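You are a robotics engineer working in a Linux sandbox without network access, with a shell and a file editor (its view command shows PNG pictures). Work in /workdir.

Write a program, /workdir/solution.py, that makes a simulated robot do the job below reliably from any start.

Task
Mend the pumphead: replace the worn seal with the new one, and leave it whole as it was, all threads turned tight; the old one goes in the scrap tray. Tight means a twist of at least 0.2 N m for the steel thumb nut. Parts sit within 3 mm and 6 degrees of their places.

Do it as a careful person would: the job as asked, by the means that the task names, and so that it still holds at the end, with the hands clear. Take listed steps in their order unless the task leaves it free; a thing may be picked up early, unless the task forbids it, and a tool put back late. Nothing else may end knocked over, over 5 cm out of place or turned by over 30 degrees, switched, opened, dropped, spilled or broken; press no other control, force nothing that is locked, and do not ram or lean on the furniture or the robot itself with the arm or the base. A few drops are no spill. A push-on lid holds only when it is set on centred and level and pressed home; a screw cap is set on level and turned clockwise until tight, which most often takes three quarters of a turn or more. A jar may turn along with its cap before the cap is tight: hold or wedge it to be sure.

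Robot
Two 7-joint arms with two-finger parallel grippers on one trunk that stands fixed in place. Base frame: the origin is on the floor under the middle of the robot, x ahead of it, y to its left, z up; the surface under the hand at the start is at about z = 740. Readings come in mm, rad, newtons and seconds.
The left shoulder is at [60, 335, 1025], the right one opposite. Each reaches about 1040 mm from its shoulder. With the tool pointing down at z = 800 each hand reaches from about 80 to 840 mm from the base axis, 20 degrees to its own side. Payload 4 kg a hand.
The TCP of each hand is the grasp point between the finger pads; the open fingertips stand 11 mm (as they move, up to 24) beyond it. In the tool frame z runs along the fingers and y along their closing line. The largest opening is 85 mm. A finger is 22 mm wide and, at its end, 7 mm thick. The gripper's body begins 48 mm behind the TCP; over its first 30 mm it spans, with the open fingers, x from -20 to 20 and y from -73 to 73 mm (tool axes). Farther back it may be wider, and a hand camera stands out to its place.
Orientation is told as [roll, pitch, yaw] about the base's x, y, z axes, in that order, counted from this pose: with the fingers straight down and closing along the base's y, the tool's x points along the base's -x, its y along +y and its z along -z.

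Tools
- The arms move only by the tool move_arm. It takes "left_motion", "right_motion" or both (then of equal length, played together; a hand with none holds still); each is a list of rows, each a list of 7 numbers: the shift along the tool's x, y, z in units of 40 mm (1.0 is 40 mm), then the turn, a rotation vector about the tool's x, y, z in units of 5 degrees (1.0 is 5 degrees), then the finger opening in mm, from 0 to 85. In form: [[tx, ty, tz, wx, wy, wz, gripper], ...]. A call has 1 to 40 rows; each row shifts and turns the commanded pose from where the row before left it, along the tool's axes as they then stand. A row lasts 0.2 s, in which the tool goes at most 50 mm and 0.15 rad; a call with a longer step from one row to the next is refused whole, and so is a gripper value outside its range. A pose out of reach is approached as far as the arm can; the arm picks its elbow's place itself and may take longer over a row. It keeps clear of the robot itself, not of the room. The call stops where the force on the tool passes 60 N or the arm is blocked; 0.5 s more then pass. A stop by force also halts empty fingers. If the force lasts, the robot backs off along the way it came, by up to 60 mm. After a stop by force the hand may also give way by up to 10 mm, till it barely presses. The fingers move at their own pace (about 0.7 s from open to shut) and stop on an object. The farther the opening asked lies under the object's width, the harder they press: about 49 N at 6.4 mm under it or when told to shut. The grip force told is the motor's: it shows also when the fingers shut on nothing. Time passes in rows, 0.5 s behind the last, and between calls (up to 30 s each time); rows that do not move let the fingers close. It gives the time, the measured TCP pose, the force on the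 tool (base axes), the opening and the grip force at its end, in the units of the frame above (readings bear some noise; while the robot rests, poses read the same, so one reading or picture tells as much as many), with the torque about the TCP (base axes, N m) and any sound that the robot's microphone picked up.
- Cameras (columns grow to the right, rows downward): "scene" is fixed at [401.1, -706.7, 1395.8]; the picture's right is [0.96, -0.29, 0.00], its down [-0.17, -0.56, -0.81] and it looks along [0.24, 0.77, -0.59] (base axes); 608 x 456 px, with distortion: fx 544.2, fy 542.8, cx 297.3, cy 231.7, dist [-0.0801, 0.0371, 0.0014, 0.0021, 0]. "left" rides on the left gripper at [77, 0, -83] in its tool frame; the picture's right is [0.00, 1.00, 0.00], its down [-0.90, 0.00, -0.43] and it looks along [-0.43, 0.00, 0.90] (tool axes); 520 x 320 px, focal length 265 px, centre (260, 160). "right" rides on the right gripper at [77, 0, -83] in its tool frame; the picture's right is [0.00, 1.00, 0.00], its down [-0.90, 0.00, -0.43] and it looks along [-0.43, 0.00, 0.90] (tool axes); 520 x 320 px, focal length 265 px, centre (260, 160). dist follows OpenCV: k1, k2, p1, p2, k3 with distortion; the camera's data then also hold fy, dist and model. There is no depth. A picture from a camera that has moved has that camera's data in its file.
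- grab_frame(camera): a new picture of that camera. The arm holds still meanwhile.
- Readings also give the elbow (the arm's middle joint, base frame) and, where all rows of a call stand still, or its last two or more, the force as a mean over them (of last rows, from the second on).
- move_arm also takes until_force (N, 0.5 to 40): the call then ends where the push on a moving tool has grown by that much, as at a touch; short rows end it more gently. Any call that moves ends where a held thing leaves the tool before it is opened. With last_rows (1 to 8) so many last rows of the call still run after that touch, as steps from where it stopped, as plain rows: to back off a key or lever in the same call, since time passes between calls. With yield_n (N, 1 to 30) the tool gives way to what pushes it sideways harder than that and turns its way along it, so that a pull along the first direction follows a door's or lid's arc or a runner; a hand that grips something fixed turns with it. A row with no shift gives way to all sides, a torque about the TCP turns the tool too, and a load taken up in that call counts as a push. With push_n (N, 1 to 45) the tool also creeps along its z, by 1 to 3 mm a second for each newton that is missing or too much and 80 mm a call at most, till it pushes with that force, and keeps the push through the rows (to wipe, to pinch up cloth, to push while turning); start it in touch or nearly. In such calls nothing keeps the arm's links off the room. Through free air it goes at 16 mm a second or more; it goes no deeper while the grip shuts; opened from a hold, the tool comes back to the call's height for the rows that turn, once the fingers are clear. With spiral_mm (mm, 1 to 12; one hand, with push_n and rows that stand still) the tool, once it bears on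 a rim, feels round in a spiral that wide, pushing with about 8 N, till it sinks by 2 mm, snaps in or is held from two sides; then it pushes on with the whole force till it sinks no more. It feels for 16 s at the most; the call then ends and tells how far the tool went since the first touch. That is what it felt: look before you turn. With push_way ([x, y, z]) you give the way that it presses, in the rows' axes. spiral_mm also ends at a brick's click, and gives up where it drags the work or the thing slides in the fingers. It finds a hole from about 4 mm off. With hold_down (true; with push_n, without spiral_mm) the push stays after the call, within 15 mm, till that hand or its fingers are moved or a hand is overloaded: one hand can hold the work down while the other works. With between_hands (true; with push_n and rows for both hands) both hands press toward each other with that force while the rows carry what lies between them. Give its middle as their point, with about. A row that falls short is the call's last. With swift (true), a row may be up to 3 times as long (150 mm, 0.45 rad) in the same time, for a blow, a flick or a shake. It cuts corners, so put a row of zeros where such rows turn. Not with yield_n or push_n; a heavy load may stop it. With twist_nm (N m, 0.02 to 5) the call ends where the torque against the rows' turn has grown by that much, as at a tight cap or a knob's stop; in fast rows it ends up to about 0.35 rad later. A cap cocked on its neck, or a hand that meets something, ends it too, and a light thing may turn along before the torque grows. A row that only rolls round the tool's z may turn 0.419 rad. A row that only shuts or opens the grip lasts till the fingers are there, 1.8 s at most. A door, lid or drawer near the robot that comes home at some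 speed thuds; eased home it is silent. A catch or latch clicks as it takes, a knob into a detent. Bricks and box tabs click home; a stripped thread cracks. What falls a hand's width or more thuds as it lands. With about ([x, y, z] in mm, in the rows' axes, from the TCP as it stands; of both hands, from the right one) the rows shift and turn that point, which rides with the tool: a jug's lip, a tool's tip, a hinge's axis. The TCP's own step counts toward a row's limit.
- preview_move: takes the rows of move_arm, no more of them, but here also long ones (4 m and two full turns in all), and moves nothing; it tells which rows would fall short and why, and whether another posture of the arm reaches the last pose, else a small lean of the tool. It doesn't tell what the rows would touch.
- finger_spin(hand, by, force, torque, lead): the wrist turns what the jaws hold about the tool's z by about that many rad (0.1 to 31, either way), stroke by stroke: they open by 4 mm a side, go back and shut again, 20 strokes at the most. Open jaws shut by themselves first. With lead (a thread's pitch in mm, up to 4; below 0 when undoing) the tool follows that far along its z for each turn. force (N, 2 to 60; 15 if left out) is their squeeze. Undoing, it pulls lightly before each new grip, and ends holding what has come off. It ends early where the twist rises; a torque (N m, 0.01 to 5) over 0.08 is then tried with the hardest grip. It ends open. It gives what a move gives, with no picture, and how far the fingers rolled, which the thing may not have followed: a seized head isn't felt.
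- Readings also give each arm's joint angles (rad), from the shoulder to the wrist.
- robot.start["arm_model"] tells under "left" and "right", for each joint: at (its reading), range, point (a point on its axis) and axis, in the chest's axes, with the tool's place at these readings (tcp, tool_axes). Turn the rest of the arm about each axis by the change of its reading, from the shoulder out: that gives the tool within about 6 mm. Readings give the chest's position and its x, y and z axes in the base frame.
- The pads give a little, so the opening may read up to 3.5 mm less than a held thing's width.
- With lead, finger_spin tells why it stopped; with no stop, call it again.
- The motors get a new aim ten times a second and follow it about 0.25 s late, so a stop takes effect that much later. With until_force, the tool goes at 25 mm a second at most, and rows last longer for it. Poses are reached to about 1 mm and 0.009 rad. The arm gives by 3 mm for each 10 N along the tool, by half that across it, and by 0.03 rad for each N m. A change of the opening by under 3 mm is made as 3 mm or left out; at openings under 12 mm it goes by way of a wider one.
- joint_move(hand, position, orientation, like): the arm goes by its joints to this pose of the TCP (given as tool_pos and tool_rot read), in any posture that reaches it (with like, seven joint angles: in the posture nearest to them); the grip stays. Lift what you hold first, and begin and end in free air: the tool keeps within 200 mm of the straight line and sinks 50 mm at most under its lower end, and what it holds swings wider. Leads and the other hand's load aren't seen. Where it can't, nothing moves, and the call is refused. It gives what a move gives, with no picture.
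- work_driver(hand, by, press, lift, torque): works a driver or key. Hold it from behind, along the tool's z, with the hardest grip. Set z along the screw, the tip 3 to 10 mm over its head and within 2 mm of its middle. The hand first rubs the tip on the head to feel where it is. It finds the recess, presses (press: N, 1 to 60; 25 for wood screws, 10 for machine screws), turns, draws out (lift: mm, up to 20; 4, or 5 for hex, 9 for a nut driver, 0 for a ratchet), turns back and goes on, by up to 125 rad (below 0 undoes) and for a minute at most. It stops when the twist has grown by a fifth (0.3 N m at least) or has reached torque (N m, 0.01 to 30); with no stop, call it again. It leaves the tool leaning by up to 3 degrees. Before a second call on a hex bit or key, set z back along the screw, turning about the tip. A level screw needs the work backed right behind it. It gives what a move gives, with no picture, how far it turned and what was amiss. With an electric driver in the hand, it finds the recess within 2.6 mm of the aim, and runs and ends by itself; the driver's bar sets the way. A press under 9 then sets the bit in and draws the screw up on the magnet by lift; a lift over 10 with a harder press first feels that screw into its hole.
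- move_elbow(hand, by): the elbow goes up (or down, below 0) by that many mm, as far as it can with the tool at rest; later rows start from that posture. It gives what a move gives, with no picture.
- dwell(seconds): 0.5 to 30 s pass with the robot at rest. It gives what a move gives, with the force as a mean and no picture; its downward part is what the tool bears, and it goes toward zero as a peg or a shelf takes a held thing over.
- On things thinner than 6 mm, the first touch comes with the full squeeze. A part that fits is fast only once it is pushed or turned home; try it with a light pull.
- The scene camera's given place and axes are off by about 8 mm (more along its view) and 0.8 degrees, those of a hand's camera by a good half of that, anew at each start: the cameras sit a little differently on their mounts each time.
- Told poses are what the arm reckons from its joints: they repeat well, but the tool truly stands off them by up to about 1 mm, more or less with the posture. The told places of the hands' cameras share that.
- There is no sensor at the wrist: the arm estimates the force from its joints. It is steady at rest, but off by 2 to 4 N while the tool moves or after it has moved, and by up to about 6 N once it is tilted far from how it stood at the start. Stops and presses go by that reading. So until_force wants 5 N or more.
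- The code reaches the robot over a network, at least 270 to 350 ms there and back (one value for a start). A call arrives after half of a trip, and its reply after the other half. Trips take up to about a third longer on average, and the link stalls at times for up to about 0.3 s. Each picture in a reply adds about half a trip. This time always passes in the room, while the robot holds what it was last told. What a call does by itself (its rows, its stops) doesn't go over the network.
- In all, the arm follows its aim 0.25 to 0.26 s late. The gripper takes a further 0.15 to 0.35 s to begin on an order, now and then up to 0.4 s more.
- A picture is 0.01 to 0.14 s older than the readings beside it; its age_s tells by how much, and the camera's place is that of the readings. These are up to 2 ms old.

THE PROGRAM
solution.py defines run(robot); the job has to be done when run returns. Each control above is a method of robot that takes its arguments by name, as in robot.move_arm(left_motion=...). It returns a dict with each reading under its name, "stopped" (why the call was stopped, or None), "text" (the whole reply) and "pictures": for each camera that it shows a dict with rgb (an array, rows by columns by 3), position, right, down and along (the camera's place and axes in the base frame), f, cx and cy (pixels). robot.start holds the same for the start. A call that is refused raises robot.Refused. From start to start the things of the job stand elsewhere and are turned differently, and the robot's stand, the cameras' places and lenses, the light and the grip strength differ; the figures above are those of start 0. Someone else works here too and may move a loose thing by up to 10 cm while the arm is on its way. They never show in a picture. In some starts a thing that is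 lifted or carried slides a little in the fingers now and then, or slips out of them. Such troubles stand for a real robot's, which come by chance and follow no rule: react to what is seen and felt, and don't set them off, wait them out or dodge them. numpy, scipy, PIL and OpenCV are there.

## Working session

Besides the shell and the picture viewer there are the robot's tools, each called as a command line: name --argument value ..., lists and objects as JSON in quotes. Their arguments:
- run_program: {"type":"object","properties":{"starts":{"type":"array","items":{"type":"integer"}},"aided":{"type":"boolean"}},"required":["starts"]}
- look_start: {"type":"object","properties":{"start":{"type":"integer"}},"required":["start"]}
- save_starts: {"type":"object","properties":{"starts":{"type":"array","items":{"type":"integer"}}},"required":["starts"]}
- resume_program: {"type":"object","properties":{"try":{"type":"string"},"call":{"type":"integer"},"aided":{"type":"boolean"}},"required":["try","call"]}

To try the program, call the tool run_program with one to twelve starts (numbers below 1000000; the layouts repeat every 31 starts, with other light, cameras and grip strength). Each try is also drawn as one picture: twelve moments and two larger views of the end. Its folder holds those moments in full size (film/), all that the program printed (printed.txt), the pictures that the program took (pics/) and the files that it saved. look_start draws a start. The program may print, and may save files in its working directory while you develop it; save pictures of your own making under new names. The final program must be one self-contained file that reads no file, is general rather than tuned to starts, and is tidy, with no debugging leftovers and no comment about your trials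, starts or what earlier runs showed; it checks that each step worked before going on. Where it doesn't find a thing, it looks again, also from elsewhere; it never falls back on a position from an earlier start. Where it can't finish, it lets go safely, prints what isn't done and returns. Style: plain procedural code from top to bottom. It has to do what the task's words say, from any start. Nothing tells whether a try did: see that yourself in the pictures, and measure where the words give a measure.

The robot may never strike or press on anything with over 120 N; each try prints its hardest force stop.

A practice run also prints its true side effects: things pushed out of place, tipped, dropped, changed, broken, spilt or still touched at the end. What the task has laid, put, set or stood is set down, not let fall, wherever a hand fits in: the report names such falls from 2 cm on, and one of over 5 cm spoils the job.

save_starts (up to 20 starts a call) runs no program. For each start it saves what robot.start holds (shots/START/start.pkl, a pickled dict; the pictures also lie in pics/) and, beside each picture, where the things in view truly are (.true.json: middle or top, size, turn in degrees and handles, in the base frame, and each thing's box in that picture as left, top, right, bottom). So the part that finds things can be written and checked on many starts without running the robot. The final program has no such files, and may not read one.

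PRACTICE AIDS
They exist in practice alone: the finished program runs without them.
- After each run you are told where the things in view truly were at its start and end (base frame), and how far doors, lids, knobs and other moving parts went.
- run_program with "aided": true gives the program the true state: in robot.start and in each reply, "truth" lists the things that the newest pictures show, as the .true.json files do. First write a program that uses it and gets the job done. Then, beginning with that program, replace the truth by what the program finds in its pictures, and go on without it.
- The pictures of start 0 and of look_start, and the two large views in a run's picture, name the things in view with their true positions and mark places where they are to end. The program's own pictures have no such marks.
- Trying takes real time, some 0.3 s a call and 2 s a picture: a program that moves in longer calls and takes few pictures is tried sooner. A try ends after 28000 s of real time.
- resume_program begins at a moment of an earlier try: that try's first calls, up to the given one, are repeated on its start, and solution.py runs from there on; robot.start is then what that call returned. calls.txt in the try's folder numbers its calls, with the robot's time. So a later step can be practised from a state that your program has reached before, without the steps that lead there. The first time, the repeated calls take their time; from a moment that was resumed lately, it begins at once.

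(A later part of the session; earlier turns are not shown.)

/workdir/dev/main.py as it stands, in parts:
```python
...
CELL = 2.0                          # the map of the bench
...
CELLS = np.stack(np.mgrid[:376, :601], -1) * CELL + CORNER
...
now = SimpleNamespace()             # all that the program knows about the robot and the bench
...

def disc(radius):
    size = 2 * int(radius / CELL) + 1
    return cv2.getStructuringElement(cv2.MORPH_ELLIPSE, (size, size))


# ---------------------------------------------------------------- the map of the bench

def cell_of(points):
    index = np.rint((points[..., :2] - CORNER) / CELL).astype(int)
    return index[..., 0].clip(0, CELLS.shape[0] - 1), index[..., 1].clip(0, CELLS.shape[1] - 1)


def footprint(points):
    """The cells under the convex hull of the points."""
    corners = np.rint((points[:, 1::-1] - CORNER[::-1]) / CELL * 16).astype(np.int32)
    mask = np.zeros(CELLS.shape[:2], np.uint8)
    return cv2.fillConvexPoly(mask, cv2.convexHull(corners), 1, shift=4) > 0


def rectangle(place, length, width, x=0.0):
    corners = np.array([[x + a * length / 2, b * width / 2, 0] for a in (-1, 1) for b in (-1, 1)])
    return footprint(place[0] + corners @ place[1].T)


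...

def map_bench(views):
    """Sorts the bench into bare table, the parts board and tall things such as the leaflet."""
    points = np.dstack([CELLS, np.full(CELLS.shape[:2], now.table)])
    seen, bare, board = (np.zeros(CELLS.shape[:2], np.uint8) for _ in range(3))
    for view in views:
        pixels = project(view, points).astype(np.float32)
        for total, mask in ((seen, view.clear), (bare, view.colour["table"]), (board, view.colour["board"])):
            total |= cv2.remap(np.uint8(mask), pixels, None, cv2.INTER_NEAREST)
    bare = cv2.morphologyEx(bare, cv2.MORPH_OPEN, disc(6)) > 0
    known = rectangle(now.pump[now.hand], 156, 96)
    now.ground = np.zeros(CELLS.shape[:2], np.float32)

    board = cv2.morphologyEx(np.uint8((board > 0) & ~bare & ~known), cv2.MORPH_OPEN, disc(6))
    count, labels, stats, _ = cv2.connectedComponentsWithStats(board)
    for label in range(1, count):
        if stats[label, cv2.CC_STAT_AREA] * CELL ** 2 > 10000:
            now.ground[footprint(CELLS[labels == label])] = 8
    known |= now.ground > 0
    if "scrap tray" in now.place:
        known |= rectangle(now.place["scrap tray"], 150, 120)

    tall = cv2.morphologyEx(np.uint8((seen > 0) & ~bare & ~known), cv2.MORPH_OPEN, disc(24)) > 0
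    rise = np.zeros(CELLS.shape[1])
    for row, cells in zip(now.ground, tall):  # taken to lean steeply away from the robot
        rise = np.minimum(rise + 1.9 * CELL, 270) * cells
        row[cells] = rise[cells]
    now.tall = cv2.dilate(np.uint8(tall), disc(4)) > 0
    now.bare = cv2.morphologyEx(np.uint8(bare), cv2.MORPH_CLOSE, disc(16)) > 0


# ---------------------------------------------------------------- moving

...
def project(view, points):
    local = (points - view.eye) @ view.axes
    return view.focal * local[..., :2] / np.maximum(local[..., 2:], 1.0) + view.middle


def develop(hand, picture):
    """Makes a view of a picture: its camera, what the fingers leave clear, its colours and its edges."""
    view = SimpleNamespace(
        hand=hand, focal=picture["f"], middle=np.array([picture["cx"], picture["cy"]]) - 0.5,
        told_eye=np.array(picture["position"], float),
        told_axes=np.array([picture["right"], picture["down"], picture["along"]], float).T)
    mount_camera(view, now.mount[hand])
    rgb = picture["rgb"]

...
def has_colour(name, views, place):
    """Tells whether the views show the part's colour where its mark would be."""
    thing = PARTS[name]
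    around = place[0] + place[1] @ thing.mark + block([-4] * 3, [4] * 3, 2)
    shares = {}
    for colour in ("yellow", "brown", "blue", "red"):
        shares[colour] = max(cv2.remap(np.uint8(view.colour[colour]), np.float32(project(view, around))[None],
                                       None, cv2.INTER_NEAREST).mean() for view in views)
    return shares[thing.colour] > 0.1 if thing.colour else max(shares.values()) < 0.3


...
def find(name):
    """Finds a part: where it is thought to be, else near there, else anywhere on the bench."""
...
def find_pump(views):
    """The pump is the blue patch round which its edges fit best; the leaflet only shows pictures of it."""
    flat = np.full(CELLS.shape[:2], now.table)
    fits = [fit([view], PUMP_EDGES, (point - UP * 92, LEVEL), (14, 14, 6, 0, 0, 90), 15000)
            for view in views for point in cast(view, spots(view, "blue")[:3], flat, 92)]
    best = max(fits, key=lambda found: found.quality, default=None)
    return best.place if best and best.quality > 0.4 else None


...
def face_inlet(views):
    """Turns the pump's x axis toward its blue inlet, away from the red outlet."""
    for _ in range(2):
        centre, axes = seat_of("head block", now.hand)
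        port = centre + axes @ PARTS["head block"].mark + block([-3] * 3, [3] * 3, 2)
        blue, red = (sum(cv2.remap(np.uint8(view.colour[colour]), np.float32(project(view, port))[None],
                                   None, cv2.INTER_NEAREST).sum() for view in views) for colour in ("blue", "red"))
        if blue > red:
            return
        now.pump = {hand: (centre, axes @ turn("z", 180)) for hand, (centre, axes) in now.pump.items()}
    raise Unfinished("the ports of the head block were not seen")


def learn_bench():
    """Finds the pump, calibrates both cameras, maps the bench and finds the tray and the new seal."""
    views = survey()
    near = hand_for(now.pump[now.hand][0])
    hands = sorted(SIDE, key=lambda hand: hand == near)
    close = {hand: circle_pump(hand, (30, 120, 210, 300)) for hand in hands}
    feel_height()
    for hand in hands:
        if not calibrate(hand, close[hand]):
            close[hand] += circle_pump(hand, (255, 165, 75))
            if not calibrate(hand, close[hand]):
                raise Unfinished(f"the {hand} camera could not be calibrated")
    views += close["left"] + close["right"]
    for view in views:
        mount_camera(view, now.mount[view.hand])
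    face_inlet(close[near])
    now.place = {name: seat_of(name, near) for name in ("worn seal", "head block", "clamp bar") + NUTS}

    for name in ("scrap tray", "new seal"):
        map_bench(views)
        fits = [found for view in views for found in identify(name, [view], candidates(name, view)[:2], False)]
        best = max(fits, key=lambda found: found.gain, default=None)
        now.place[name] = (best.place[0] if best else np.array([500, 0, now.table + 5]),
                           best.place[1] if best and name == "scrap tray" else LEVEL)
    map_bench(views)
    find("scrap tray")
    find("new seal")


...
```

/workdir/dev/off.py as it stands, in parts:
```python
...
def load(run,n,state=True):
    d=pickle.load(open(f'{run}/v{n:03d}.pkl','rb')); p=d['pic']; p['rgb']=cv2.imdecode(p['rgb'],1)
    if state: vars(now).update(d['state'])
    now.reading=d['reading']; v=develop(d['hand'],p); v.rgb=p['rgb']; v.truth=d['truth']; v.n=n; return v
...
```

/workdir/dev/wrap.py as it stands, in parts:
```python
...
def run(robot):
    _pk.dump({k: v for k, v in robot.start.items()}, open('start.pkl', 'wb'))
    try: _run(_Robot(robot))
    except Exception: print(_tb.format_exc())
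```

View /tmp/m1.png

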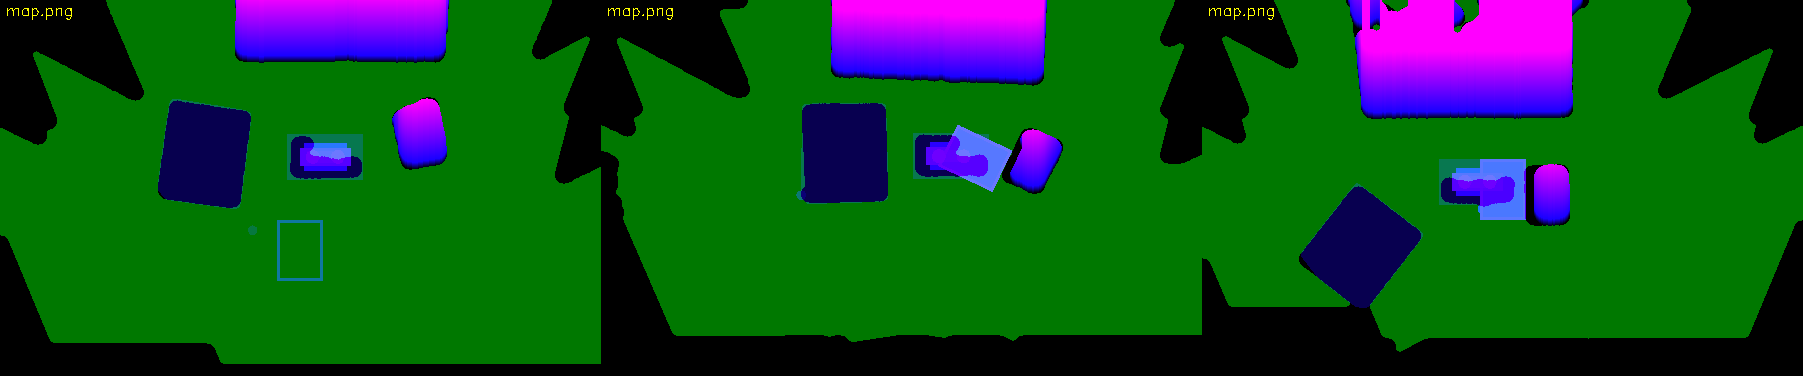

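```bash
cd /workdir; python - <<'E'
import pickle,glob,numpy as np
np.set_printoptions(precision=2,suppress=True,linewidth=200)
for run in ('017_start0','017_start22'):
  for f in sorted(glob.glob(f'runs/{run}/v*.pkl'))[:30]:
    d=pickle.load(open(f,'rb')); r=d['reading']; h=d['hand']; s=1 if h=='left' else -1
    p=np.array(r[h+'_tool_pos']); az=np.degrees(np.arctan2(p[1]-330*s,p[0]-60)); w=(s*(np.degrees(r[h+'_tool_rot'][2])-az))%360
    print(f[-8:-4],h,p.round(),'wind %.0f'%w,'delta %.0f'%(180-np.degrees(r[h+'_joint angles'][6])-w),np.array(r[h+'_joint angles']),r[h+'_elbow'])
E
```

```text
v004 left [670. 150. 974.] wind 15 delta 9 [ 0.14  0.92 -0.47  0.72  0.37  1.57  2.73] [390.0, 289.9, 1283.1]
v006 left [470. 150. 976.] wind 15 delta 15 [ 0.    0.46 -0.61  1.58  0.28  1.18  2.62] [245.0, 336.0, 1403.1]
v009 right [ 671. -151.  976.] wind 15 delta 18 [ 0.02  1.02 -0.99  0.7   0.8   1.67  2.57] [415.9, -330.1, 1250.0]
v011 right [ 470. -151.  976.] wind 15 delta 35 [-0.29  0.7  -1.23  1.58  0.67  1.35  2.28] [312.0, -415.1, 1351.0]
v014 left [669. -35. 901.] wind 30 delta 1 [ 0.53  1.3  -0.42  0.05  0.42  1.79  2.6 ] [411.9, 130.0, 1139.0]
v016 left [670. -34. 900.] wind 120 delta 1 [ 0.53  1.29 -0.34  0.07  0.33  1.78  1.03] [411.9, 132.0, 1141.9]
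v018 left [669. -34. 901.] wind 210 delta 1 [ 0.52  1.27 -0.26  0.13  0.25  1.75 -0.54] [410.2, 135.1, 1152.0]
v020 left [668. -35. 899.] wind 300 delta 1 [ 0.52  1.23 -0.17  0.2   0.16  1.71 -2.11] [406.0, 135.8, 1164.9]
v023 right [689. -45. 901.] wind 30 delta 11 [ 0.27  1.21 -0.93  0.44  0.84  1.66  2.42] [439.1, -232.0, 1178.9]
v025 right [689. -46. 900.] wind 120 delta 10 [ 0.29  1.18 -0.78  0.46  0.71  1.62  0.87] [433.9, -228.0, 1189.0]
v027 right [689. -46. 900.] wind 210 delta 8 [ 0.3   1.15 -0.62  0.47  0.56  1.59 -0.68] [427.1, -220.9, 1199.1]
v029 right [690. -46. 900.] wind 300 delta 6 [ 0.34  1.14 -0.44  0.46  0.4   1.58 -2.2 ] [421.2, -209.1, 1204.1]
v036 left [500.   2. 870.] wind 92 delta 31 [ 0.18  0.94 -0.95  1.36  0.77  1.24  0.99] [391.8, 279.2, 1278.0]
v038 left [500.   0. 919.] wind 15 delta 35 [ 0.11  1.   -1.24  1.28  0.93  1.46  2.26] [409.1, 299.8, 1257.9]
v040 left [501.   0. 920.] wind 195 delta 17 [ 0.34  0.75 -0.58  1.29  0.41  1.22 -0.56] [330.2, 240.9, 1335.3]
v043 right [ 540. -130.  919.] wind 15 delta 46 [-0.21  1.13 -1.53  1.41  1.13  1.61  2.08] [426.0, -421.0, 1211.1]
v045 right [ 541. -131.  920.] wind 195 delta 29 [-0.1   0.8  -0.95  1.41  0.66  1.26 -0.77] [357.0, -369.0, 1321.0]
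v048 left [541. 131. 920.] wind 15 delta 35 [-0.17  0.91 -1.17  1.4   0.83  1.37  2.27] [382.1, 396.2, 1288.2]
v050 left [540. 130. 920.] wind 195 delta 12 [ 0.15  0.65 -0.41  1.42  0.27  1.13 -0.47] [310.1, 297.0, 1362.0]
v053 right [ 380. -131.  919.] wind 15 delta 63 [-0.28  1.09 -1.74  1.9   1.06  1.56  1.78] [412.1, -443.0, 1227.2]
v055 right [ 380. -131.  919.] wind 195 delta 31 [-0.17  0.53 -1.03  1.9   0.53  1.02 -0.79] [264.1, -373.0, 1389.9]
v058 left [380. 130. 920.] wind 15 delta 34 [-0.2   0.56 -1.1   1.9   0.58  1.05  2.29] [273.1, 381.8, 1384.1]
v060 left [380. 131. 920.] wind 195 delta 7 [ 0.33  0.33 -0.29  1.92  0.12  0.9  -0.38] [189.9, 291.0, 1423.3]
v063 right [ 700. -130.  920.] wind 15 delta 20 [ 0.07  1.26 -1.46  0.57  1.31  1.78  2.54] [458.0, -314.1, 1159.9]
v065 right [ 700. -129.  920.] wind 195 delta 19 [ 0.06  1.21 -1.28  0.6   1.13  1.71 -0.6 ] [450.9, -317.1, 1178.8]
v068 left [700. 130. 920.] wind 15 delta 8 [ 0.18  1.04 -0.46  0.62  0.4   1.53  2.74] [417.0, 271.1, 1239.1]
v070 left [699. 129. 920.] wind 195 delta -1 [ 0.31  1.01  0.04  0.62 -0.03  1.52 -0.25] [401.1, 225.0, 1248.0]
v073 right [ 539. -391.  920.] wind 15 delta 53 [-0.79  1.2  -1.7   1.54  1.2   1.7   1.95] [325.1, -616.0, 1183.0]
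v075 right [ 539. -390.  920.] wind 195 delta 37 [-0.75  0.83 -1.16  1.55  0.78  1.29 -0.91] [278.8, -546.9, 1311.8]
v078 left [541. 391. 921.] wind 15 delta 12 [-0.39  0.57 -0.42  1.55  0.25  1.07  2.67] [265.0, 422.0, 1380.1]
v004 left [670. 149. 975.] wind 15 delta 9 [ 0.14  0.92 -0.46  0.72  0.36  1.57  2.73] [388.9, 288.0, 1283.9]
v006 left [470. 150. 975.] wind 15 delta 14 [ 0.01  0.46 -0.59  1.58  0.28  1.18  2.63] [245.2, 333.9, 1403.0]
v009 right [ 670. -151.  976.] wind 15 delta 19 [ 0.01  1.02 -1.02  0.72  0.82  1.67  2.56] [416.2, -334.1, 1249.1]
v011 right [ 470. -151.  976.] wind 15 delta 36 [-0.3   0.71 -1.25  1.58  0.69  1.36  2.26] [314.9, -418.1, 1347.9]
v014 left [648. -67. 900.] wind 30 delta 3 [ 0.56  1.25 -0.43  0.18  0.41  1.72  2.57] [400.9, 122.9, 1158.9]
v016 left [648. -68. 899.] wind 120 delta 1 [ 0.58  1.28 -0.34  0.1   0.34  1.77  1.03] [400.0, 114.1, 1146.0]
v018 left [648. -68. 900.] wind 210 delta 1 [ 0.57  1.26 -0.28  0.15  0.26  1.74 -0.55] [399.0, 118.0, 1155.0]
v020 left [648. -68. 900.] wind 300 delta 1 [ 0.58  1.28 -0.26  0.1   0.25  1.76 -2.11] [399.1, 114.0, 1148.0]
v023 right [692. -97. 902.] wind 30 delta 16 [ 0.14  1.16 -0.96  0.62  0.85  1.59  2.34] [441.1, -286.1, 1198.8]
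v025 right [692. -96. 901.] wind 120 delta 13 [ 0.17  1.12 -0.75  0.61  0.66  1.55  0.83] [432.1, -272.0, 1212.0]
v027 right [692. -97. 901.] wind 210 delta 10 [ 0.21  1.09 -0.56  0.62  0.49  1.52 -0.7 ] [423.9, -259.9, 1224.2]
v029 right [692. -96. 901.] wind 300 delta 6 [ 0.27  1.05 -0.31  0.64  0.27  1.48 -2.19] [412.2, -238.9, 1236.2]
v035 right [ 684. -146.  960.] wind 292 delta 5 [ 0.2   0.95 -0.3   0.65  0.25  1.57 -2.06] [395.9, -268.2, 1271.0]
v037 right [ 684. -146.  919.] wind 15 delta 20 [ 0.    1.11 -1.06  0.76  0.9   1.59  2.52] [433.8, -338.0, 1217.0]
v039 right [ 684. -147.  919.] wind 195 delta 12 [ 0.1   1.   -0.59  0.75  0.48  1.48 -0.47] [411.9, -300.1, 1254.0]
v041 right [ 700. -129.  919.] wind 15 delta 16 [ 0.09  1.14 -0.98  0.59  0.86  1.63  2.61] [440.0, -303.0, 1204.0]
v043 right [ 700. -128.  920.] wind 195 delta 10 [ 0.15  1.07 -0.62  0.59  0.54  1.57 -0.45] [425.0, -281.1, 1228.0]
v045 right [ 540. -129.  919.] wind 15 delta 40 [-0.2   0.99 -1.31  1.41  0.95  1.45  2.19] [399.0, -408.0, 1262.0]
v047 right [ 540. -130.  920.] wind 195 delta 18 [ 0.05  0.69 -0.61  1.41  0.4   1.16 -0.58] [325.0, -323.9, 1350.8]
v051 right [ 701. -390.  920.] wind 15 delta 22 [-0.4   1.11 -1.1   0.8   0.93  1.59  2.49] [401.0, -485.0, 1217.9]
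v053 right [ 700. -390.  920.] wind 195 delta 13 [-0.29  0.98 -0.6   0.81  0.5   1.46 -0.49] [391.2, -437.0, 1261.9]
v056 left [700. 130. 920.] wind 15 delta 18 [ 0.07  1.18 -1.17  0.59  1.03  1.68  2.57] [447.2, 311.1, 1189.2]
v058 left [700. 131. 920.] wind 195 delta 14 [ 0.1   1.12 -0.88  0.59  0.76  1.61 -0.51] [435.2, 298.0, 1212.9]
v061 right [ 540. -390.  919.] wind 15 delta 45 [-0.79  0.98 -1.39  1.55  0.96  1.43  2.1 ] [294.0, -583.1, 1266.1]
v063 right [ 540. -390.  919.] wind 195 delta 20 [-0.54  0.63 -0.67  1.55  0.42  1.11 -0.62] [266.9, -460.9, 1367.0]
v065 right [ 380. -130.  919.] wind 15 delta 57 [-0.3   0.94 -1.59  1.9   0.96  1.4   1.89] [378.0, -441.1, 1276.9]
v067 right [ 380. -130.  918.] wind 195 delta 23 [-0.04  0.44 -0.81  1.91  0.39  0.95 -0.66] [235.1, -343.1, 1406.9]
v070 left [540. 132. 920.] wind 15 delta 47 [-0.22  1.16 -1.58  1.41  1.16  1.65  2.06] [431.0, 424.2, 1201.0]
v072 left [540. 130. 919.] wind 195 delta 31 [-0.12  0.84 -1.02  1.4   0.71  1.3  -0.8 ] [365.1, 377.1, 1310.8]
v075 right [ 380. -389.  919.] wind 15 delta 56 [-1.15  0.79 -1.58  2.05  0.85  1.24  1.91] [170.9, -602.9, 1324.9]
```

View /workdir/runs/017_start22/film.png

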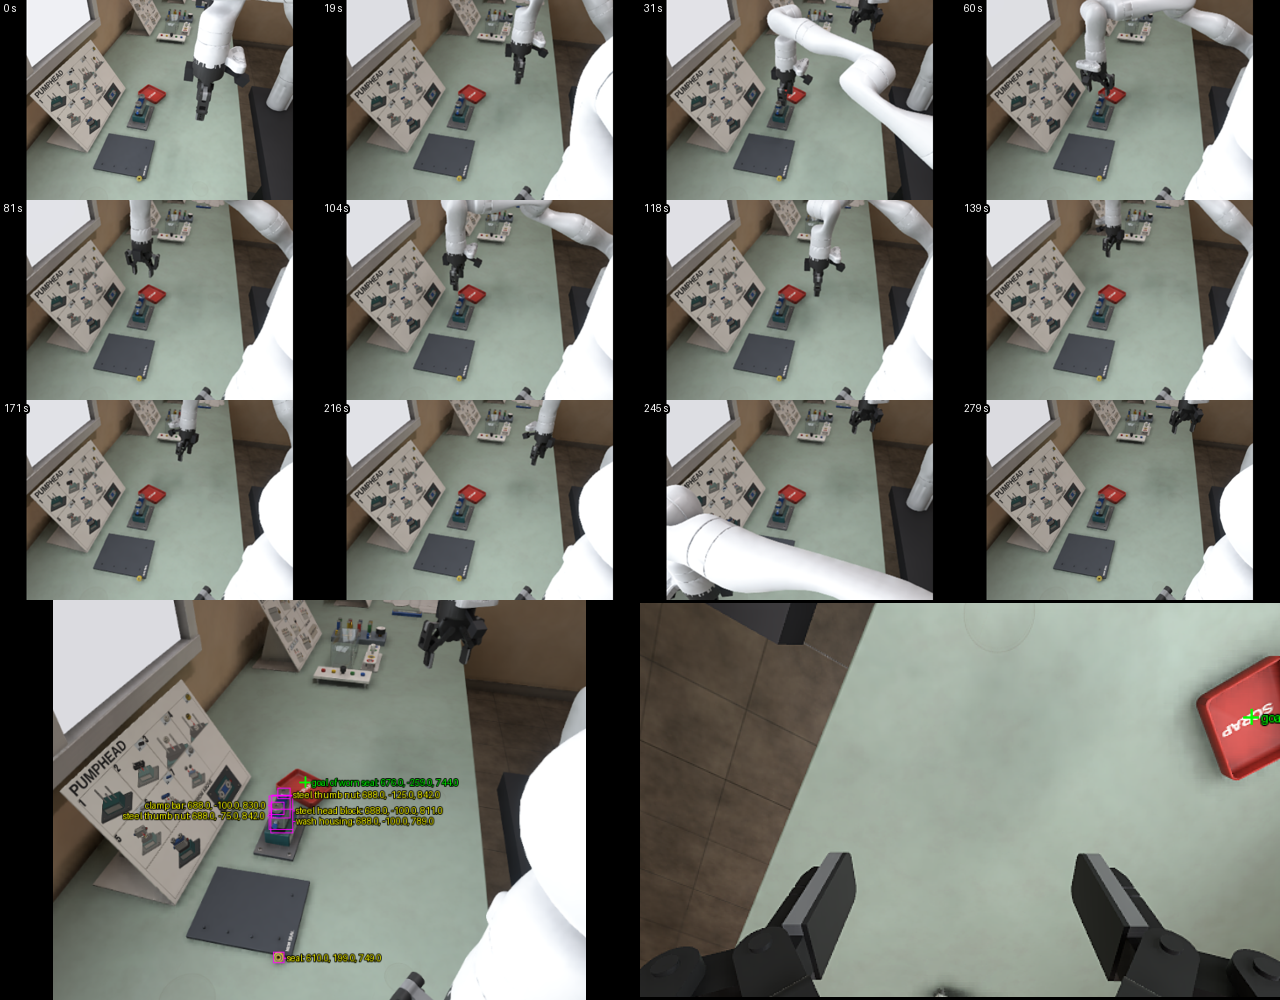

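```bash
cd /workdir; python - <<'E'
import re
s=open('dev/main.py').read()
a=s.index('def map_bench'); b=s.index('# ---------------------------------------------------------------- moving')
s=s[:a]+'''def map_bench(views):
    """Sorts the bench into bare table, the parts board and tall things such as the leaflet."""
    points = np.dstack([CELLS, np.full(CELLS.shape[:2], now.table)])
    seen, bare, board, red = np.any([[sample(view, mask, points) for mask in (
        view.clear, view.colour["table"], view.colour["board"], view.colour["red"])] for view in views], 0)
    bare = trimmed(bare, 6)
    known = rectangle(now.pump[now.hand], 156, 96) | trimmed(red, 6)

    count, labels, stats, _ = cv2.connectedComponentsWithStats(np.uint8(trimmed(board & ~bare & ~known, 6)))
    for label in range(1, count):
        if stats[label, cv2.CC_STAT_AREA] * CELL ** 2 > 10000:
            now.ground[footprint(CELLS[labels == label])] = 8

    tall = trimmed(seen & ~bare & ~known & (now.ground == 0), 24)
    rise = np.zeros(CELLS.shape[1])
    for row, cells in zip(now.ground, tall):  # they are taken to lean steeply away from the robot
        rise = np.minimum(rise + 1.9 * CELL, 270) * cells
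        row[cells] = rise[cells]
    now.tall = cv2.dilate(np.uint8(tall), disc(4)) > 0
    now.bare = ~trimmed(~bare, 16)


'''+s[b:]
s=s.replace('''def disc(radius):
    size = 2 * int(radius / CELL) + 1
    return cv2.getStructuringElement(cv2.MORPH_ELLIPSE, (size, size))


# ---------------------------------------------------------------- the map of the bench
''','''# ---------------------------------------------------------------- the map of the bench

def disc(radius):
    size = 2 * int(radius / CELL) + 1
    return cv2.getStructuringElement(cv2.MORPH_ELLIPSE, (size, size))


def trimmed(cells, radius):
    """The cells without their specks and narrow strips."""
    return cv2.morphologyEx(np.uint8(cells), cv2.MORPH_OPEN, disc(radius)) > 0

''')
s=s.replace('''def develop(hand''','''def sample(view, mask, points):
    """Reads a mask of the picture where these points show."""
    pixels = np.float32(project(view, points)).reshape(-1, points.shape[-2], 2)
    return cv2.remap(np.uint8(mask), pixels, None, cv2.INTER_NEAREST) > 0


def develop(hand''')
s=s.replace('''    shares = {}
    for colour in ("yellow", "brown", "blue", "red"):
        shares[colour] = max(cv2.remap(np.uint8(view.colour[colour]), np.float32(project(view, around))[None],
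                                       None, cv2.INTER_NEAREST).mean() for view in views)
''','''    shares = {colour: max(sample(view, view.colour[colour], around).mean() for view in views)
              for colour in ("yellow", "brown", "blue", "red")}
''')
s=s.replace('''        blue, red = (sum(cv2.remap(np.uint8(view.colour[colour]), np.float32(project(view, port))[None],
                                   None, cv2.INTER_NEAREST).sum() for view in views) for colour in ("blue", "red"))
''','''        blue, red = (sum(sample(view, view.colour[colour], port).sum() for view in views)
                     for colour in ("blue", "red"))
''')
s=s.replace('''    for name in ("scrap tray", "new seal"):
        map_bench(views)
''','''    map_bench(views)
    for name in ("scrap tray", "new seal"):
''').replace('''    map_bench(views)
    find("scrap tray")''','''    find("scrap tray")''').replace("best.quality > 0.4 else None","best.quality > 0.3 else None")
open('dev/main.py','w').write(s)
w=open('dev/wrap.py').read()
w=w.replace("""    except Exception: print(_tb.format_exc())""","""    except Exception: print(_tb.format_exc())
    print('.' * 3000)""")
open('dev/wrap.py','w').write(w)
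E
cat dev/main.py dev/wrap.py > solution.py; python -c "import solution"
```

```text
(no output)
```

run_program --starts '[0,9,22]' --aided true

```text
start 0: the program ran to its end; ended at 738 s after 296 calls; force stops 0; side effects: none; picture: runs/018_start0/film.png
truly, at the start (base frame, mm): wash housing middle [688.0, -50.0, 789.0], turned -90.0 degrees; seal middle [540.0, 94.0, 744.0], turned -150.0 degrees; steel head block middle [688.0, -50.0, 811.0], turned -90.0 degrees; clamp bar middle [688.0, -50.0, 830.0], turned -90.0 degrees; steel thumb nut middle [688.0, -25.0, 842.0], turned -90.0 degrees; steel thumb nut middle [688.0, -75.0, 842.0], turned -90.0 degrees; scrap top [725.0, -233.0, 744.0], turned -79.0 degrees; dark parts board middle [690.0, 191.0, 746.0], turned -97.0 degrees
truly, at the end (base frame, mm): wash housing middle [688.0, -50.0, 789.0], turned -90.0 degrees; backup ring middle [688.0, -50.0, 800.0], turned -90.0 degrees; seal middle [540.0, 94.0, 744.0], turned -150.0 degrees; clamp bar middle [570.0, -100.0, 744.0], turned -90.0 degrees; steel thumb nut middle [590.0, -20.0, 747.0], turned -80.0 degrees; steel thumb nut middle [570.0, -124.0, 756.0], turned -87.0 degrees; worn seal middle [725.0, -232.0, 748.0], turned -90.0 degrees; scrap top [725.0, -233.0, 744.0], turned -79.0 degrees; red fitting middle [502.0, 587.0, 747.0], turned 90.0 degrees
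................................................................................................................................................................................................................................................................................................................................................................................................................................................................................................................................................................................................................................................................................................................................................................................................................................................................................................................................................................................................................................................................................................................................................................................................................................................................................................................................................................................................................................................................................................................................................................................................................................................................................................................................................................................................................................................................................................................................................................................................................................................................................................................................................................................................................................................................................................................................................................................................................................................................................................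...................................................................................................

start 9: the program ran to its end; ended at 700 s after 279 calls; force stops 0; side effects: none; picture: runs/018_start9/film.png
truly, at the start (base frame, mm): wash housing middle [638.0, 50.0, 789.0], turned -90.0 degrees; seal middle [587.0, 36.0, 749.0], turned 87.0 degrees; steel head block middle [638.0, 50.0, 811.0], turned -90.0 degrees; clamp bar middle [638.0, 50.0, 830.0], turned -90.0 degrees; steel thumb nut middle [638.0, 75.0, 842.0], turned -90.0 degrees; steel thumb nut middle [638.0, 25.0, 842.0], turned -90.0 degrees; scrap top [611.0, -88.0, 744.0], turned -88.0 degrees; dark parts board middle [506.0, 282.0, 746.0], turned -128.0 degrees; scrap tray middle [611.0, -88.0, 751.0], turned -88.0 degrees; pump leaflet middle [858.0, 69.0, 873.0], turned -90.0 degrees
truly, at the end (base frame, mm): wash housing middle [637.0, 50.0, 789.0], turned -90.0 degrees; steel head block middle [440.0, 49.0, 755.0], turned -90.0 degrees; clamp bar middle [660.0, 199.0, 744.0], turned -105.0 degrees; steel thumb nut middle [539.0, 80.0, 747.0], turned -168.0 degrees; dark parts board middle [506.0, 282.0, 746.0], turned -128.0 degrees; red fitting middle [452.0, 687.0, 747.0], turned 90.0 degrees
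................................................................................................................................................................................................................................................................................................................................................................................................................................................................................................................................................................................................................................................................................................................................................................................................................................................................................................................................................................................................................................................................................................................................................................................................................................................................................................................................................................................................................................................................................................................................................................................................................................................................................................................................................................................................................................................................................................................................................................................................................................................................................................................................................................................................................................................................................................................................................................................................................................................................................................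...................................................................................................

start 22: the program ran to its end; ended at 714 s after 281 calls; force stops 0; side effects: none; picture: runs/018_start22/film.png
truly, at the start (base frame, mm): wash housing middle [688.0, -100.0, 789.0], turned -90.0 degrees; seal middle [610.0, 199.0, 749.0], turned -178.0 degrees; steel head block middle [688.0, -100.0, 811.0], turned -90.0 degrees; clamp bar middle [688.0, -100.0, 830.0], turned -90.0 degrees; steel thumb nut middle [688.0, -75.0, 842.0], turned -90.0 degrees; steel thumb nut middle [688.0, -125.0, 842.0], turned -90.0 degrees; scrap top [676.0, -259.0, 744.0], turned -115.0 degrees; dark parts board middle [691.0, 110.0, 746.0], turned -88.0 degrees; scrap tray middle [676.0, -259.0, 751.0], turned -115.0 degrees
truly, at the end (base frame, mm): wash housing middle [688.0, -100.0, 789.0], turned -90.0 degrees; backup ring middle [688.0, -100.0, 800.0], turned -90.0 degrees; seal middle [610.0, 199.0, 749.0], turned -178.0 degrees; steel head block middle [501.0, -5.0, 755.0], turned -115.0 degrees; clamp bar middle [550.0, -209.0, 744.0], turned -90.0 degrees; steel thumb nut middle [590.0, -70.0, 747.0], turned -74.0 degrees; steel thumb nut middle [590.0, -130.0, 747.0], turned -86.0 degrees; worn seal middle [676.0, -257.0, 748.0], turned -91.0 degrees; scrap top [676.0, -259.0, 744.0], turned -115.0 degrees
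................................................................................................................................................................................................................................................................................................................................................................................................................................................................................................................................................................................................................................................................................................................................................................................................................................................................................................................................................................................................................................................................................................................................................................................................................................................................................................................................................................................................................................................................................................................................................................................................................................................................................................................................................................................................................................................................................................................................................................................................................................................................................................................................................................................................................................................................................................................................................................................................................................................................................................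...................................................................................................
```

```bash
cd /workdir; sed -i "s/print('.' \* 3000)/print(' ' * 3000 + '.')/" dev/wrap.py; grep -v '^   \[' runs/018_start0/printed.txt | sed -n '/find: scrap/,$p' | cut -c1-260 | head -110
```

```text
  find: scrap tray [ 724.3 -232.6  751.1] yaw 11.5 tilt 0/0 TRUE [ 725. -233.  751.] yaw -79.0 tilt 0 err [-0.7  0.4  0.1] (1.7s cpu)
  fit: spread (4, 4, 0, 0, 0, 0) q=0.69 g=0.370 [541.2  94.3 741.2] yaw 0.0 tilt 0/0 (0.0s cpu)
  find: new seal [541.2  94.3 741.2] yaw 0.0 tilt 0/0 TRUE [540.  94. 744.] yaw -150.0 tilt 0 err [ 1.2  0.3 -2.8] (0.2s cpu)
== inlet nut -> aside at call 45, 107s
  fit: spread (4, 4, 0, 0, 0, 0) q=0.59 g=0.208 [687.4 -24.9 842.4] yaw 90.2 tilt 0/0 (0.0s cpu)
  find: inlet nut [687.4 -24.9 842.4] yaw 90.2 tilt 0/0 TRUE [688. -25. 842.] yaw -90.0 tilt 0 err [-0.6  0.1  0.4] (0.2s cpu)
  lower: 0.7 (0.0s cpu)
  plan_release: inlet nut right aside [590.  -20.  767.9  15.2   0. ] (0.1s cpu)
  fit: spread (2.5, 0, 0, 0, 0, 0) q=0.46 g=0.155 [589.6 -20.5 776.7] yaw 15.2 tilt 0/105 (0.0s cpu)
  fit: spread (9, 0, 7, 0, 25, 0) q=0.49 g=0.168 [591.3 -20.  773.9] yaw 15.2 tilt 0/37 (0.1s cpu)
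  measure_hold: inlet nut off [ 0.2  0.  20.5] lean -0.0 TRUE [590. -21. 776.] yaw -80.0 tilt 0 err [-0.4  0.5  0.7] (0.2s cpu)
  plan_release: inlet nut right aside [590.2 -20.  767.9  15.2  -0. ] (0.1s cpu)
  lower: 1.2 (0.0s cpu)
  fit: spread (4, 4, 0, 0, 0, 0) q=0.59 g=0.202 [590.  -20.5 747.4] yaw 15.2 tilt 0/0 (0.0s cpu)
  find: inlet nut [590.  -20.5 747.4] yaw 15.2 tilt 0/0 TRUE [590. -20. 747.] yaw -80.0 tilt 0 err [-0.  -0.5  0.4] (0.2s cpu)
== outlet nut -> aside at call 106, 263s
  fit: spread (4, 4, 0, 0, 0, 0) q=0.63 g=0.226 [687.4 -74.6 842.4] yaw 90.2 tilt 0/0 (0.0s cpu)
  find: outlet nut [687.4 -74.6 842.4] yaw 90.2 tilt 0/0 TRUE [688. -75. 842.] yaw -90.0 tilt 0 err [-0.6  0.4  0.4] (0.2s cpu)
  lower: 1.3 (0.0s cpu)
  plan_release: outlet nut right aside [590.  -90.  767.9   0.2   0. ] (0.1s cpu)
The outlet nut: it slipped out of the fingers.
  fit: spread (4, 4, 0, 0, 0, 0) q=0.14 g=-0.031 [682.3 -74.9 747.4] yaw 0.0 tilt 0/0 (0.0s cpu)
  identify: outlet nut views 1 points 4 q=0.44 g=0.068 [668.9 -84.8 786.2] yaw -88.2 tilt 90/-178; q=0.28 g=0.056 [691.3 -74.3 846.2] yaw -37.2 tilt 90/-127; q=0.22 g=0.009 [687.2 -74.9 837.9] yaw 0.0 tilt 0/0; q=0.19 g=-0.003 [683.8  -8.4 834.8] yaw 0.0 tilt 
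  identify: outlet nut views 2 points 2 q=0.36 g=0.102 [662.4 -77.3 781.7] yaw 91.3 tilt 84/2; q=0.34 g=0.088 [662.4 -81.1 773. ] yaw 89.9 tilt 83/0; q=0.37 g=0.086 [662.8 -77.1 781.5] yaw 91.4 tilt 89/1; q=0.35 g=0.077 [662.4 -80.2 771.9] yaw 91.7 tilt 90/2 (
  identify: outlet nut views 1 points 12 q=0.66 g=0.245 [686.7 -75.1 850.6] yaw 0.0 tilt 0/0; q=0.59 g=0.199 [590.5 -23.2 757.3] yaw 0.0 tilt 0/0; q=0.41 g=0.115 [ 649.5 -110.   752.7] yaw -89.6 tilt 90/-180; q=0.36 g=0.115 [688.5 -75.1 852.4] yaw 0.0 tilt 180
  identify: outlet nut views 1 points 5 q=0.45 g=0.139 [ 649.4 -109.5  753.3] yaw -89.3 tilt 90/-179; q=0.38 g=0.100 [663.1 -78.6 790.1] yaw -100.7 tilt 90/169; q=0.26 g=0.030 [ 653.9 -111.   753. ] yaw 0.0 tilt 0/0; q=0.24 g=0.030 [ 654.8 -111.6  752.7] yaw 0
  identify: outlet nut views 2 points 2 q=0.42 g=0.090 [ 649.7 -108.   751.9] yaw 90.4 tilt 92/-180; q=0.42 g=0.090 [ 649.8 -106.1  750.2] yaw -85.7 tilt 92/-180; q=0.41 g=0.087 [ 649.8 -107.6  751.1] yaw -89.8 tilt 92/-180; q=0.41 g=0.086 [ 649.8 -101.8  751.
  find: outlet nut [ 649.7 -108.   751.9] yaw 90.4 tilt 92/-180 TRUE [590. -20. 747.] yaw -80.0 tilt 0 err [ 59.7 -88.    4.9] (6.0s cpu)
== clamp bar -> aside at call 172, 424s
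  fit: spread (4, 4, 0, 0, 0, 5) q=0.50 g=0.161 [686.9 -50.7 830.4] yaw 89.7 tilt 0/0 (0.0s cpu)
  identify: clamp bar views 1 points 2 q=0.52 g=0.170 [687.  -50.4 825.4] yaw 90.3 tilt 0/0; q=0.52 g=0.170 [687.2 -50.5 825.5] yaw -89.4 tilt 180/-179; q=0.38 g=0.057 [694.1 -43.1 822.3] yaw -91.0 tilt 90/179; q=0.26 g=0.029 [686.2  -5.4 825.4] yaw 93.1 tilt 
  identify: clamp bar views 2 points 2 q=0.50 g=0.191 [687.9 -49.  828. ] yaw 90.5 tilt 14/-159; q=0.49 g=0.189 [687.8 -48.  828.9] yaw -89.6 tilt 16/-149; q=0.48 g=0.165 [687.1 -49.7 831.2] yaw -89.7 tilt 180/50; q=0.48 g=0.165 [687.4 -49.6 830.6] yaw -89.0 t
  find: clamp bar [687.9 -49.  828. ] yaw 90.5 tilt 14/-159 TRUE [688. -50. 831.] yaw -90.0 tilt 0 err [-0.1  1.  -3. ] (3.7s cpu)
  plan_grasp: clamp bar left cost 1003.03 pose [687.9 -49.  851.4  90.5   0. ] off [ 0.   0.  23.4] lean -5 facing 0 (0.0s cpu)
  plan_grasp: clamp bar right cost 3.11 pose [687.9 -49.  851.4 -89.5   0. ] off [ 0.   0.  23.4] lean 5 facing 180 (0.0s cpu)
  plan_release: clamp bar left aside [561.  -98.2 767.7  59.6  -5. ] (0.1s cpu)
  plan_release: clamp bar right aside [568.  -99.5 767.7 -14.8   5. ] (0.1s cpu)
  lower: 0.0 (0.0s cpu)
  plan_release: clamp bar right aside [570.  -98.  767.7 -89.8   5. ] (0.1s cpu)
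  fit: spread (2.5, 0, 0, 0, 0, 0) q=0.23 g=0.044 [ 570.8 -100.8  773. ] yaw 90.1 tilt 0/136 (0.0s cpu)
  fit: spread (9, 0, 7, 0, 25, 0) q=0.29 g=0.076 [ 570.8 -104.2  767.8] yaw 90.1 tilt 2/94 (0.1s cpu)
  measure_hold: clamp bar off [ 0.   0.  23.4] lean 5.0 TRUE [ 571. -100.  775.] yaw -90.0 tilt 3 err [-0.2  0.4 -2.2] (0.2s cpu)
  plan_release: clamp bar right aside [570.  -98.  767.7 -89.8   5. ] (0.1s cpu)
  lower: -1.4 (0.0s cpu)
  fit: spread (4, 4, 0, 0, 0, 5) q=0.48 g=0.150 [ 569.  -100.6  744.4] yaw 89.8 tilt 0/0 (0.0s cpu)
  identify: clamp bar views 1 points 1 q=0.48 g=0.151 [ 568.8 -100.3  746.4] yaw 89.4 tilt 180/-1; q=0.48 g=0.151 [ 569.  -100.6  744.2] yaw 89.8 tilt 0/0; q=0.31 g=0.034 [ 562.5 -103.1  740.4] yaw 89.6 tilt 90/-0 (0.3s cpu)
  identify: clamp bar views 2 points 2 q=0.50 g=0.176 [ 569.2 -100.2  746.6] yaw -90.3 tilt 176/-21; q=0.50 g=0.175 [ 569.1 -100.2  746.4] yaw -90.0 tilt 2/140; q=0.50 g=0.174 [ 569.3 -100.3  746.3] yaw 90.2 tilt 178/-11; q=0.47 g=0.172 [569.9 -98.9 744.2] yaw
  find: clamp bar [ 569.2 -100.2  746.6] yaw -90.3 tilt 4/159 TRUE [ 570. -100.  744.] yaw -90.0 tilt 0 err [-0.8 -0.2  2.6] (3.2s cpu)
== head block -> aside at call 194, 465s
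  fit: spread (4, 4, 0, 0, 0, 5) q=0.66 g=0.241 [687.4 -49.8 810.9] yaw 90.2 tilt 0/0 (0.0s cpu)
  find: head block [687.4 -49.8 810.9] yaw 90.2 tilt 0/0 TRUE [688. -50. 811.] yaw -90.0 tilt 0 err [-0.6  0.2 -0.1] (0.1s cpu)
  plan_grasp: head block left cost 2.56 pose [687.9 -48.1 827.7  89.6 -10. ] off [-0.  -0.  17.1] lean -10 facing 0 (0.0s cpu)
  plan_grasp: head block right cost 1.14 pose [687.2 -49.7 828.  -89.8   0. ] off [ 0.   0.  17.1] lean 0 facing 180 (0.0s cpu)
  plan_release: head block left aside [491.5  -7.4 771.7  59.6 -10. ] (0.1s cpu)
  plan_release: head block right aside [490.  -10.  772.  -14.8   0. ] (0.1s cpu)
  lower: -0.6 (0.0s cpu)
  plan_release: head block right aside [490.  -10.  772.  -89.8   0. ] (0.1s cpu)
  fit: spread (2.5, 0, 0, 0, 0, 0) q=0.29 g=0.069 [490.5 -10.4 782.9] yaw 90.0 tilt 0/45 (0.0s cpu)
  fit: spread (9, 0, 7, 0, 25, 0) q=0.36 g=0.097 [490.5 -14.6 778.7] yaw 90.0 tilt 5/89 (0.1s cpu)
  measure_hold: head block off [ 0.   0.  17.1] lean 0.0 TRUE [490. -10. 783.] yaw -90.0 tilt 0 err [ 0.5  0.2 -0.1] (0.2s cpu)
  plan_release: head block right aside [490.  -10.  772.  -89.8   0. ] (0.1s cpu)
  lower: 0.1 (0.0s cpu)
  fit: spread (4, 4, 0, 0, 0, 5) q=0.67 g=0.220 [489.7 -10.4 754.9] yaw 90.3 tilt 0/0 (0.0s cpu)
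  find: head block [489.7 -10.4 754.9] yaw 90.3 tilt 0/0 TRUE [491. -10. 755.] yaw -90.0 tilt 0 err [-1.3 -0.4 -0.1] (0.2s cpu)
== worn seal -> tray at call 212, 500s
  fit: spread (4, 4, 0, 0, 0, 5) q=0.70 g=0.496 [ 724.1 -232.8  751.1] yaw 11.5 tilt 0/0 (0.0s cpu)
  identify: scrap tray views 1 points 1  (0.1s cpu)
  identify: scrap tray views 1 points 1  (0.1s cpu)
  identify: scrap tray views 1 points 1  (0.1s cpu)
  identify: scrap tray views 1 points 1 q=0.68 g=0.483 [ 724.7 -232.9  750.4] yaw -168.5 tilt 0/0 (0.1s cpu)
  identify: scrap tray views 1 points 1 q=0.68 g=0.477 [ 724.5 -232.5  750.7] yaw 11.4 tilt 0/0 (0.2s cpu)
  identify: scrap tray views 2 points 2 q=0.68 g=0.484 [ 724.3 -232.6  751.1] yaw 11.5 tilt 0/-48; q=0.68 g=0.483 [ 724.4 -232.6  751.2] yaw -168.4 tilt 0/-27 (0.7s cpu)
  find: scrap tray [ 724.3 -232.6  751.1] yaw 11.5 tilt 0/0 TRUE [ 725. -233.  751.] yaw -79.0 tilt 0 err [-0.7  0.4  0.1] (2.1s cpu)
  fit: spread (4, 4, 0, 0, 0, 0) q=0.63 g=0.323 [687.3 -50.5 808.4] yaw 90.2 tilt 0/0 (0.0s cpu)
  find: worn seal [687.3 -50.5 808.4] yaw 90.2 tilt 0/0 TRUE [688. -50. 808.] yaw -90.0 tilt 0 err [-0.7 -0.5  0.4] (0.1s cpu)
  plan_grasp: worn seal left cost 4.30 pose [687.9 -47.3 831.1  89.6 -10. ] off [-0.3 -0.  23. ] lean -10 facing 0 (0.4s cpu)
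  plan_grasp: worn seal right cost 1.00 pose [687.2 -49.7 829.8 -89.8   0. ] off [ 0.   0.  21.4] lean 0 facing 0 (0.3s cpu)
  plan_release: worn seal left tray [ 696.9 -232.   771.7  149.6  -24. ] (0.2s cpu)
  plan_release: worn seal right tray [ 724.3 -232.6  770.   -89.8    0. ] (0.2s cpu)
  lower: 0.3 (0.0s cpu)
  plan_release: worn seal right tray [ 724.3 -232.6  770.   -89.8    0. ] (0.2s cpu)
  fit: spread (2.5, 0, 0, 0, 0, 0) q=0.42 g=0.188 [ 724.9 -234.1  773.3] yaw -89.6 tilt 0/141 (0.0s cpu)
  fit: spread (9, 0, 7, 0, 25, 0) q=0.45 g=0.212 [ 725.  -235.9  770.5] yaw -89.6 tilt 3/-97 (0.1s cpu)
  measure_hold: worn seal off [-1.5 -0.  21.4] lean -0.0 TRUE [ 725. -233.  774.] yaw -90.0 tilt 0 err [-0.1 -1.1 -0.7] (0.1s cpu)
  plan_release: worn seal right tray [ 724.3 -231.1  770.   -89.8    0. ] (0.2s cpu)
  lower: 0.0 (0.0s cpu)
  fit: spread (4, 4, 0, 0, 0, 5) q=0.69 g=0.492 [ 724.3 -233.1  751.1] yaw 11.6 tilt 0/0 (0.0s cpu)
  identify: scrap tray views 1 points 1  (0.1s cpu)
  identify: scrap tray views 1 points 1  (0.2s cpu)
  identify: scrap tray views 1 points 1  (0.1s cpu)
  identify: scrap tray views 1 points 1  (0.2s cpu)
  identify: scrap tray views 1 points 2  (0.3s cpu)
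  identify: scrap tray views 1 points 1  (0.1s cpu)
  identify: scrap tray views 1 points 1  (0.1s cpu)
  identify: scrap tray views 1 points 3  (0.4s cpu)
  identify: scrap tray views 1 points 1  (0.1s cpu)
  identify: scrap tray views 1 points 1  (0.2s cpu)
  identify: scrap tray views 1 points 2 q=0.12 g=0.050 [ 701.5 -221.9  750.8] yaw -79.7 tilt 0/0 (0.3s cpu)
  identify: scrap tray views 1 points 2  (0.3s cpu)
  identify: scrap tray views 1 points 0  (0.0s cpu)
  identify: scrap tray views 1 points 0  (0.0s cpu)
  identify: scrap tray views 1 points 0  (0.0s cpu)
  identify: scrap tray views 1 points 0  (0.0s cpu)
  identify: scrap tray views 1 points 0  (0.0s cpu)
  identify: scrap tray views 1 points 2 q=0.11 g=0.076 [ 698.6 -233.6  747. ] yaw 99.9 tilt 0/0 (0.3s cpu)
  identify: scrap tray views 1 points 1  (0.2s cpu)
  identify: scrap tray views 1 points 0  (0.0s cpu)
  identify: scrap tray views 1 points 0  (0.0s cpu)
  identify: scrap tray views 1 points 0  (0.0s cpu)
  identify: scrap tray views 1 points 0  (0.0s cpu)
```

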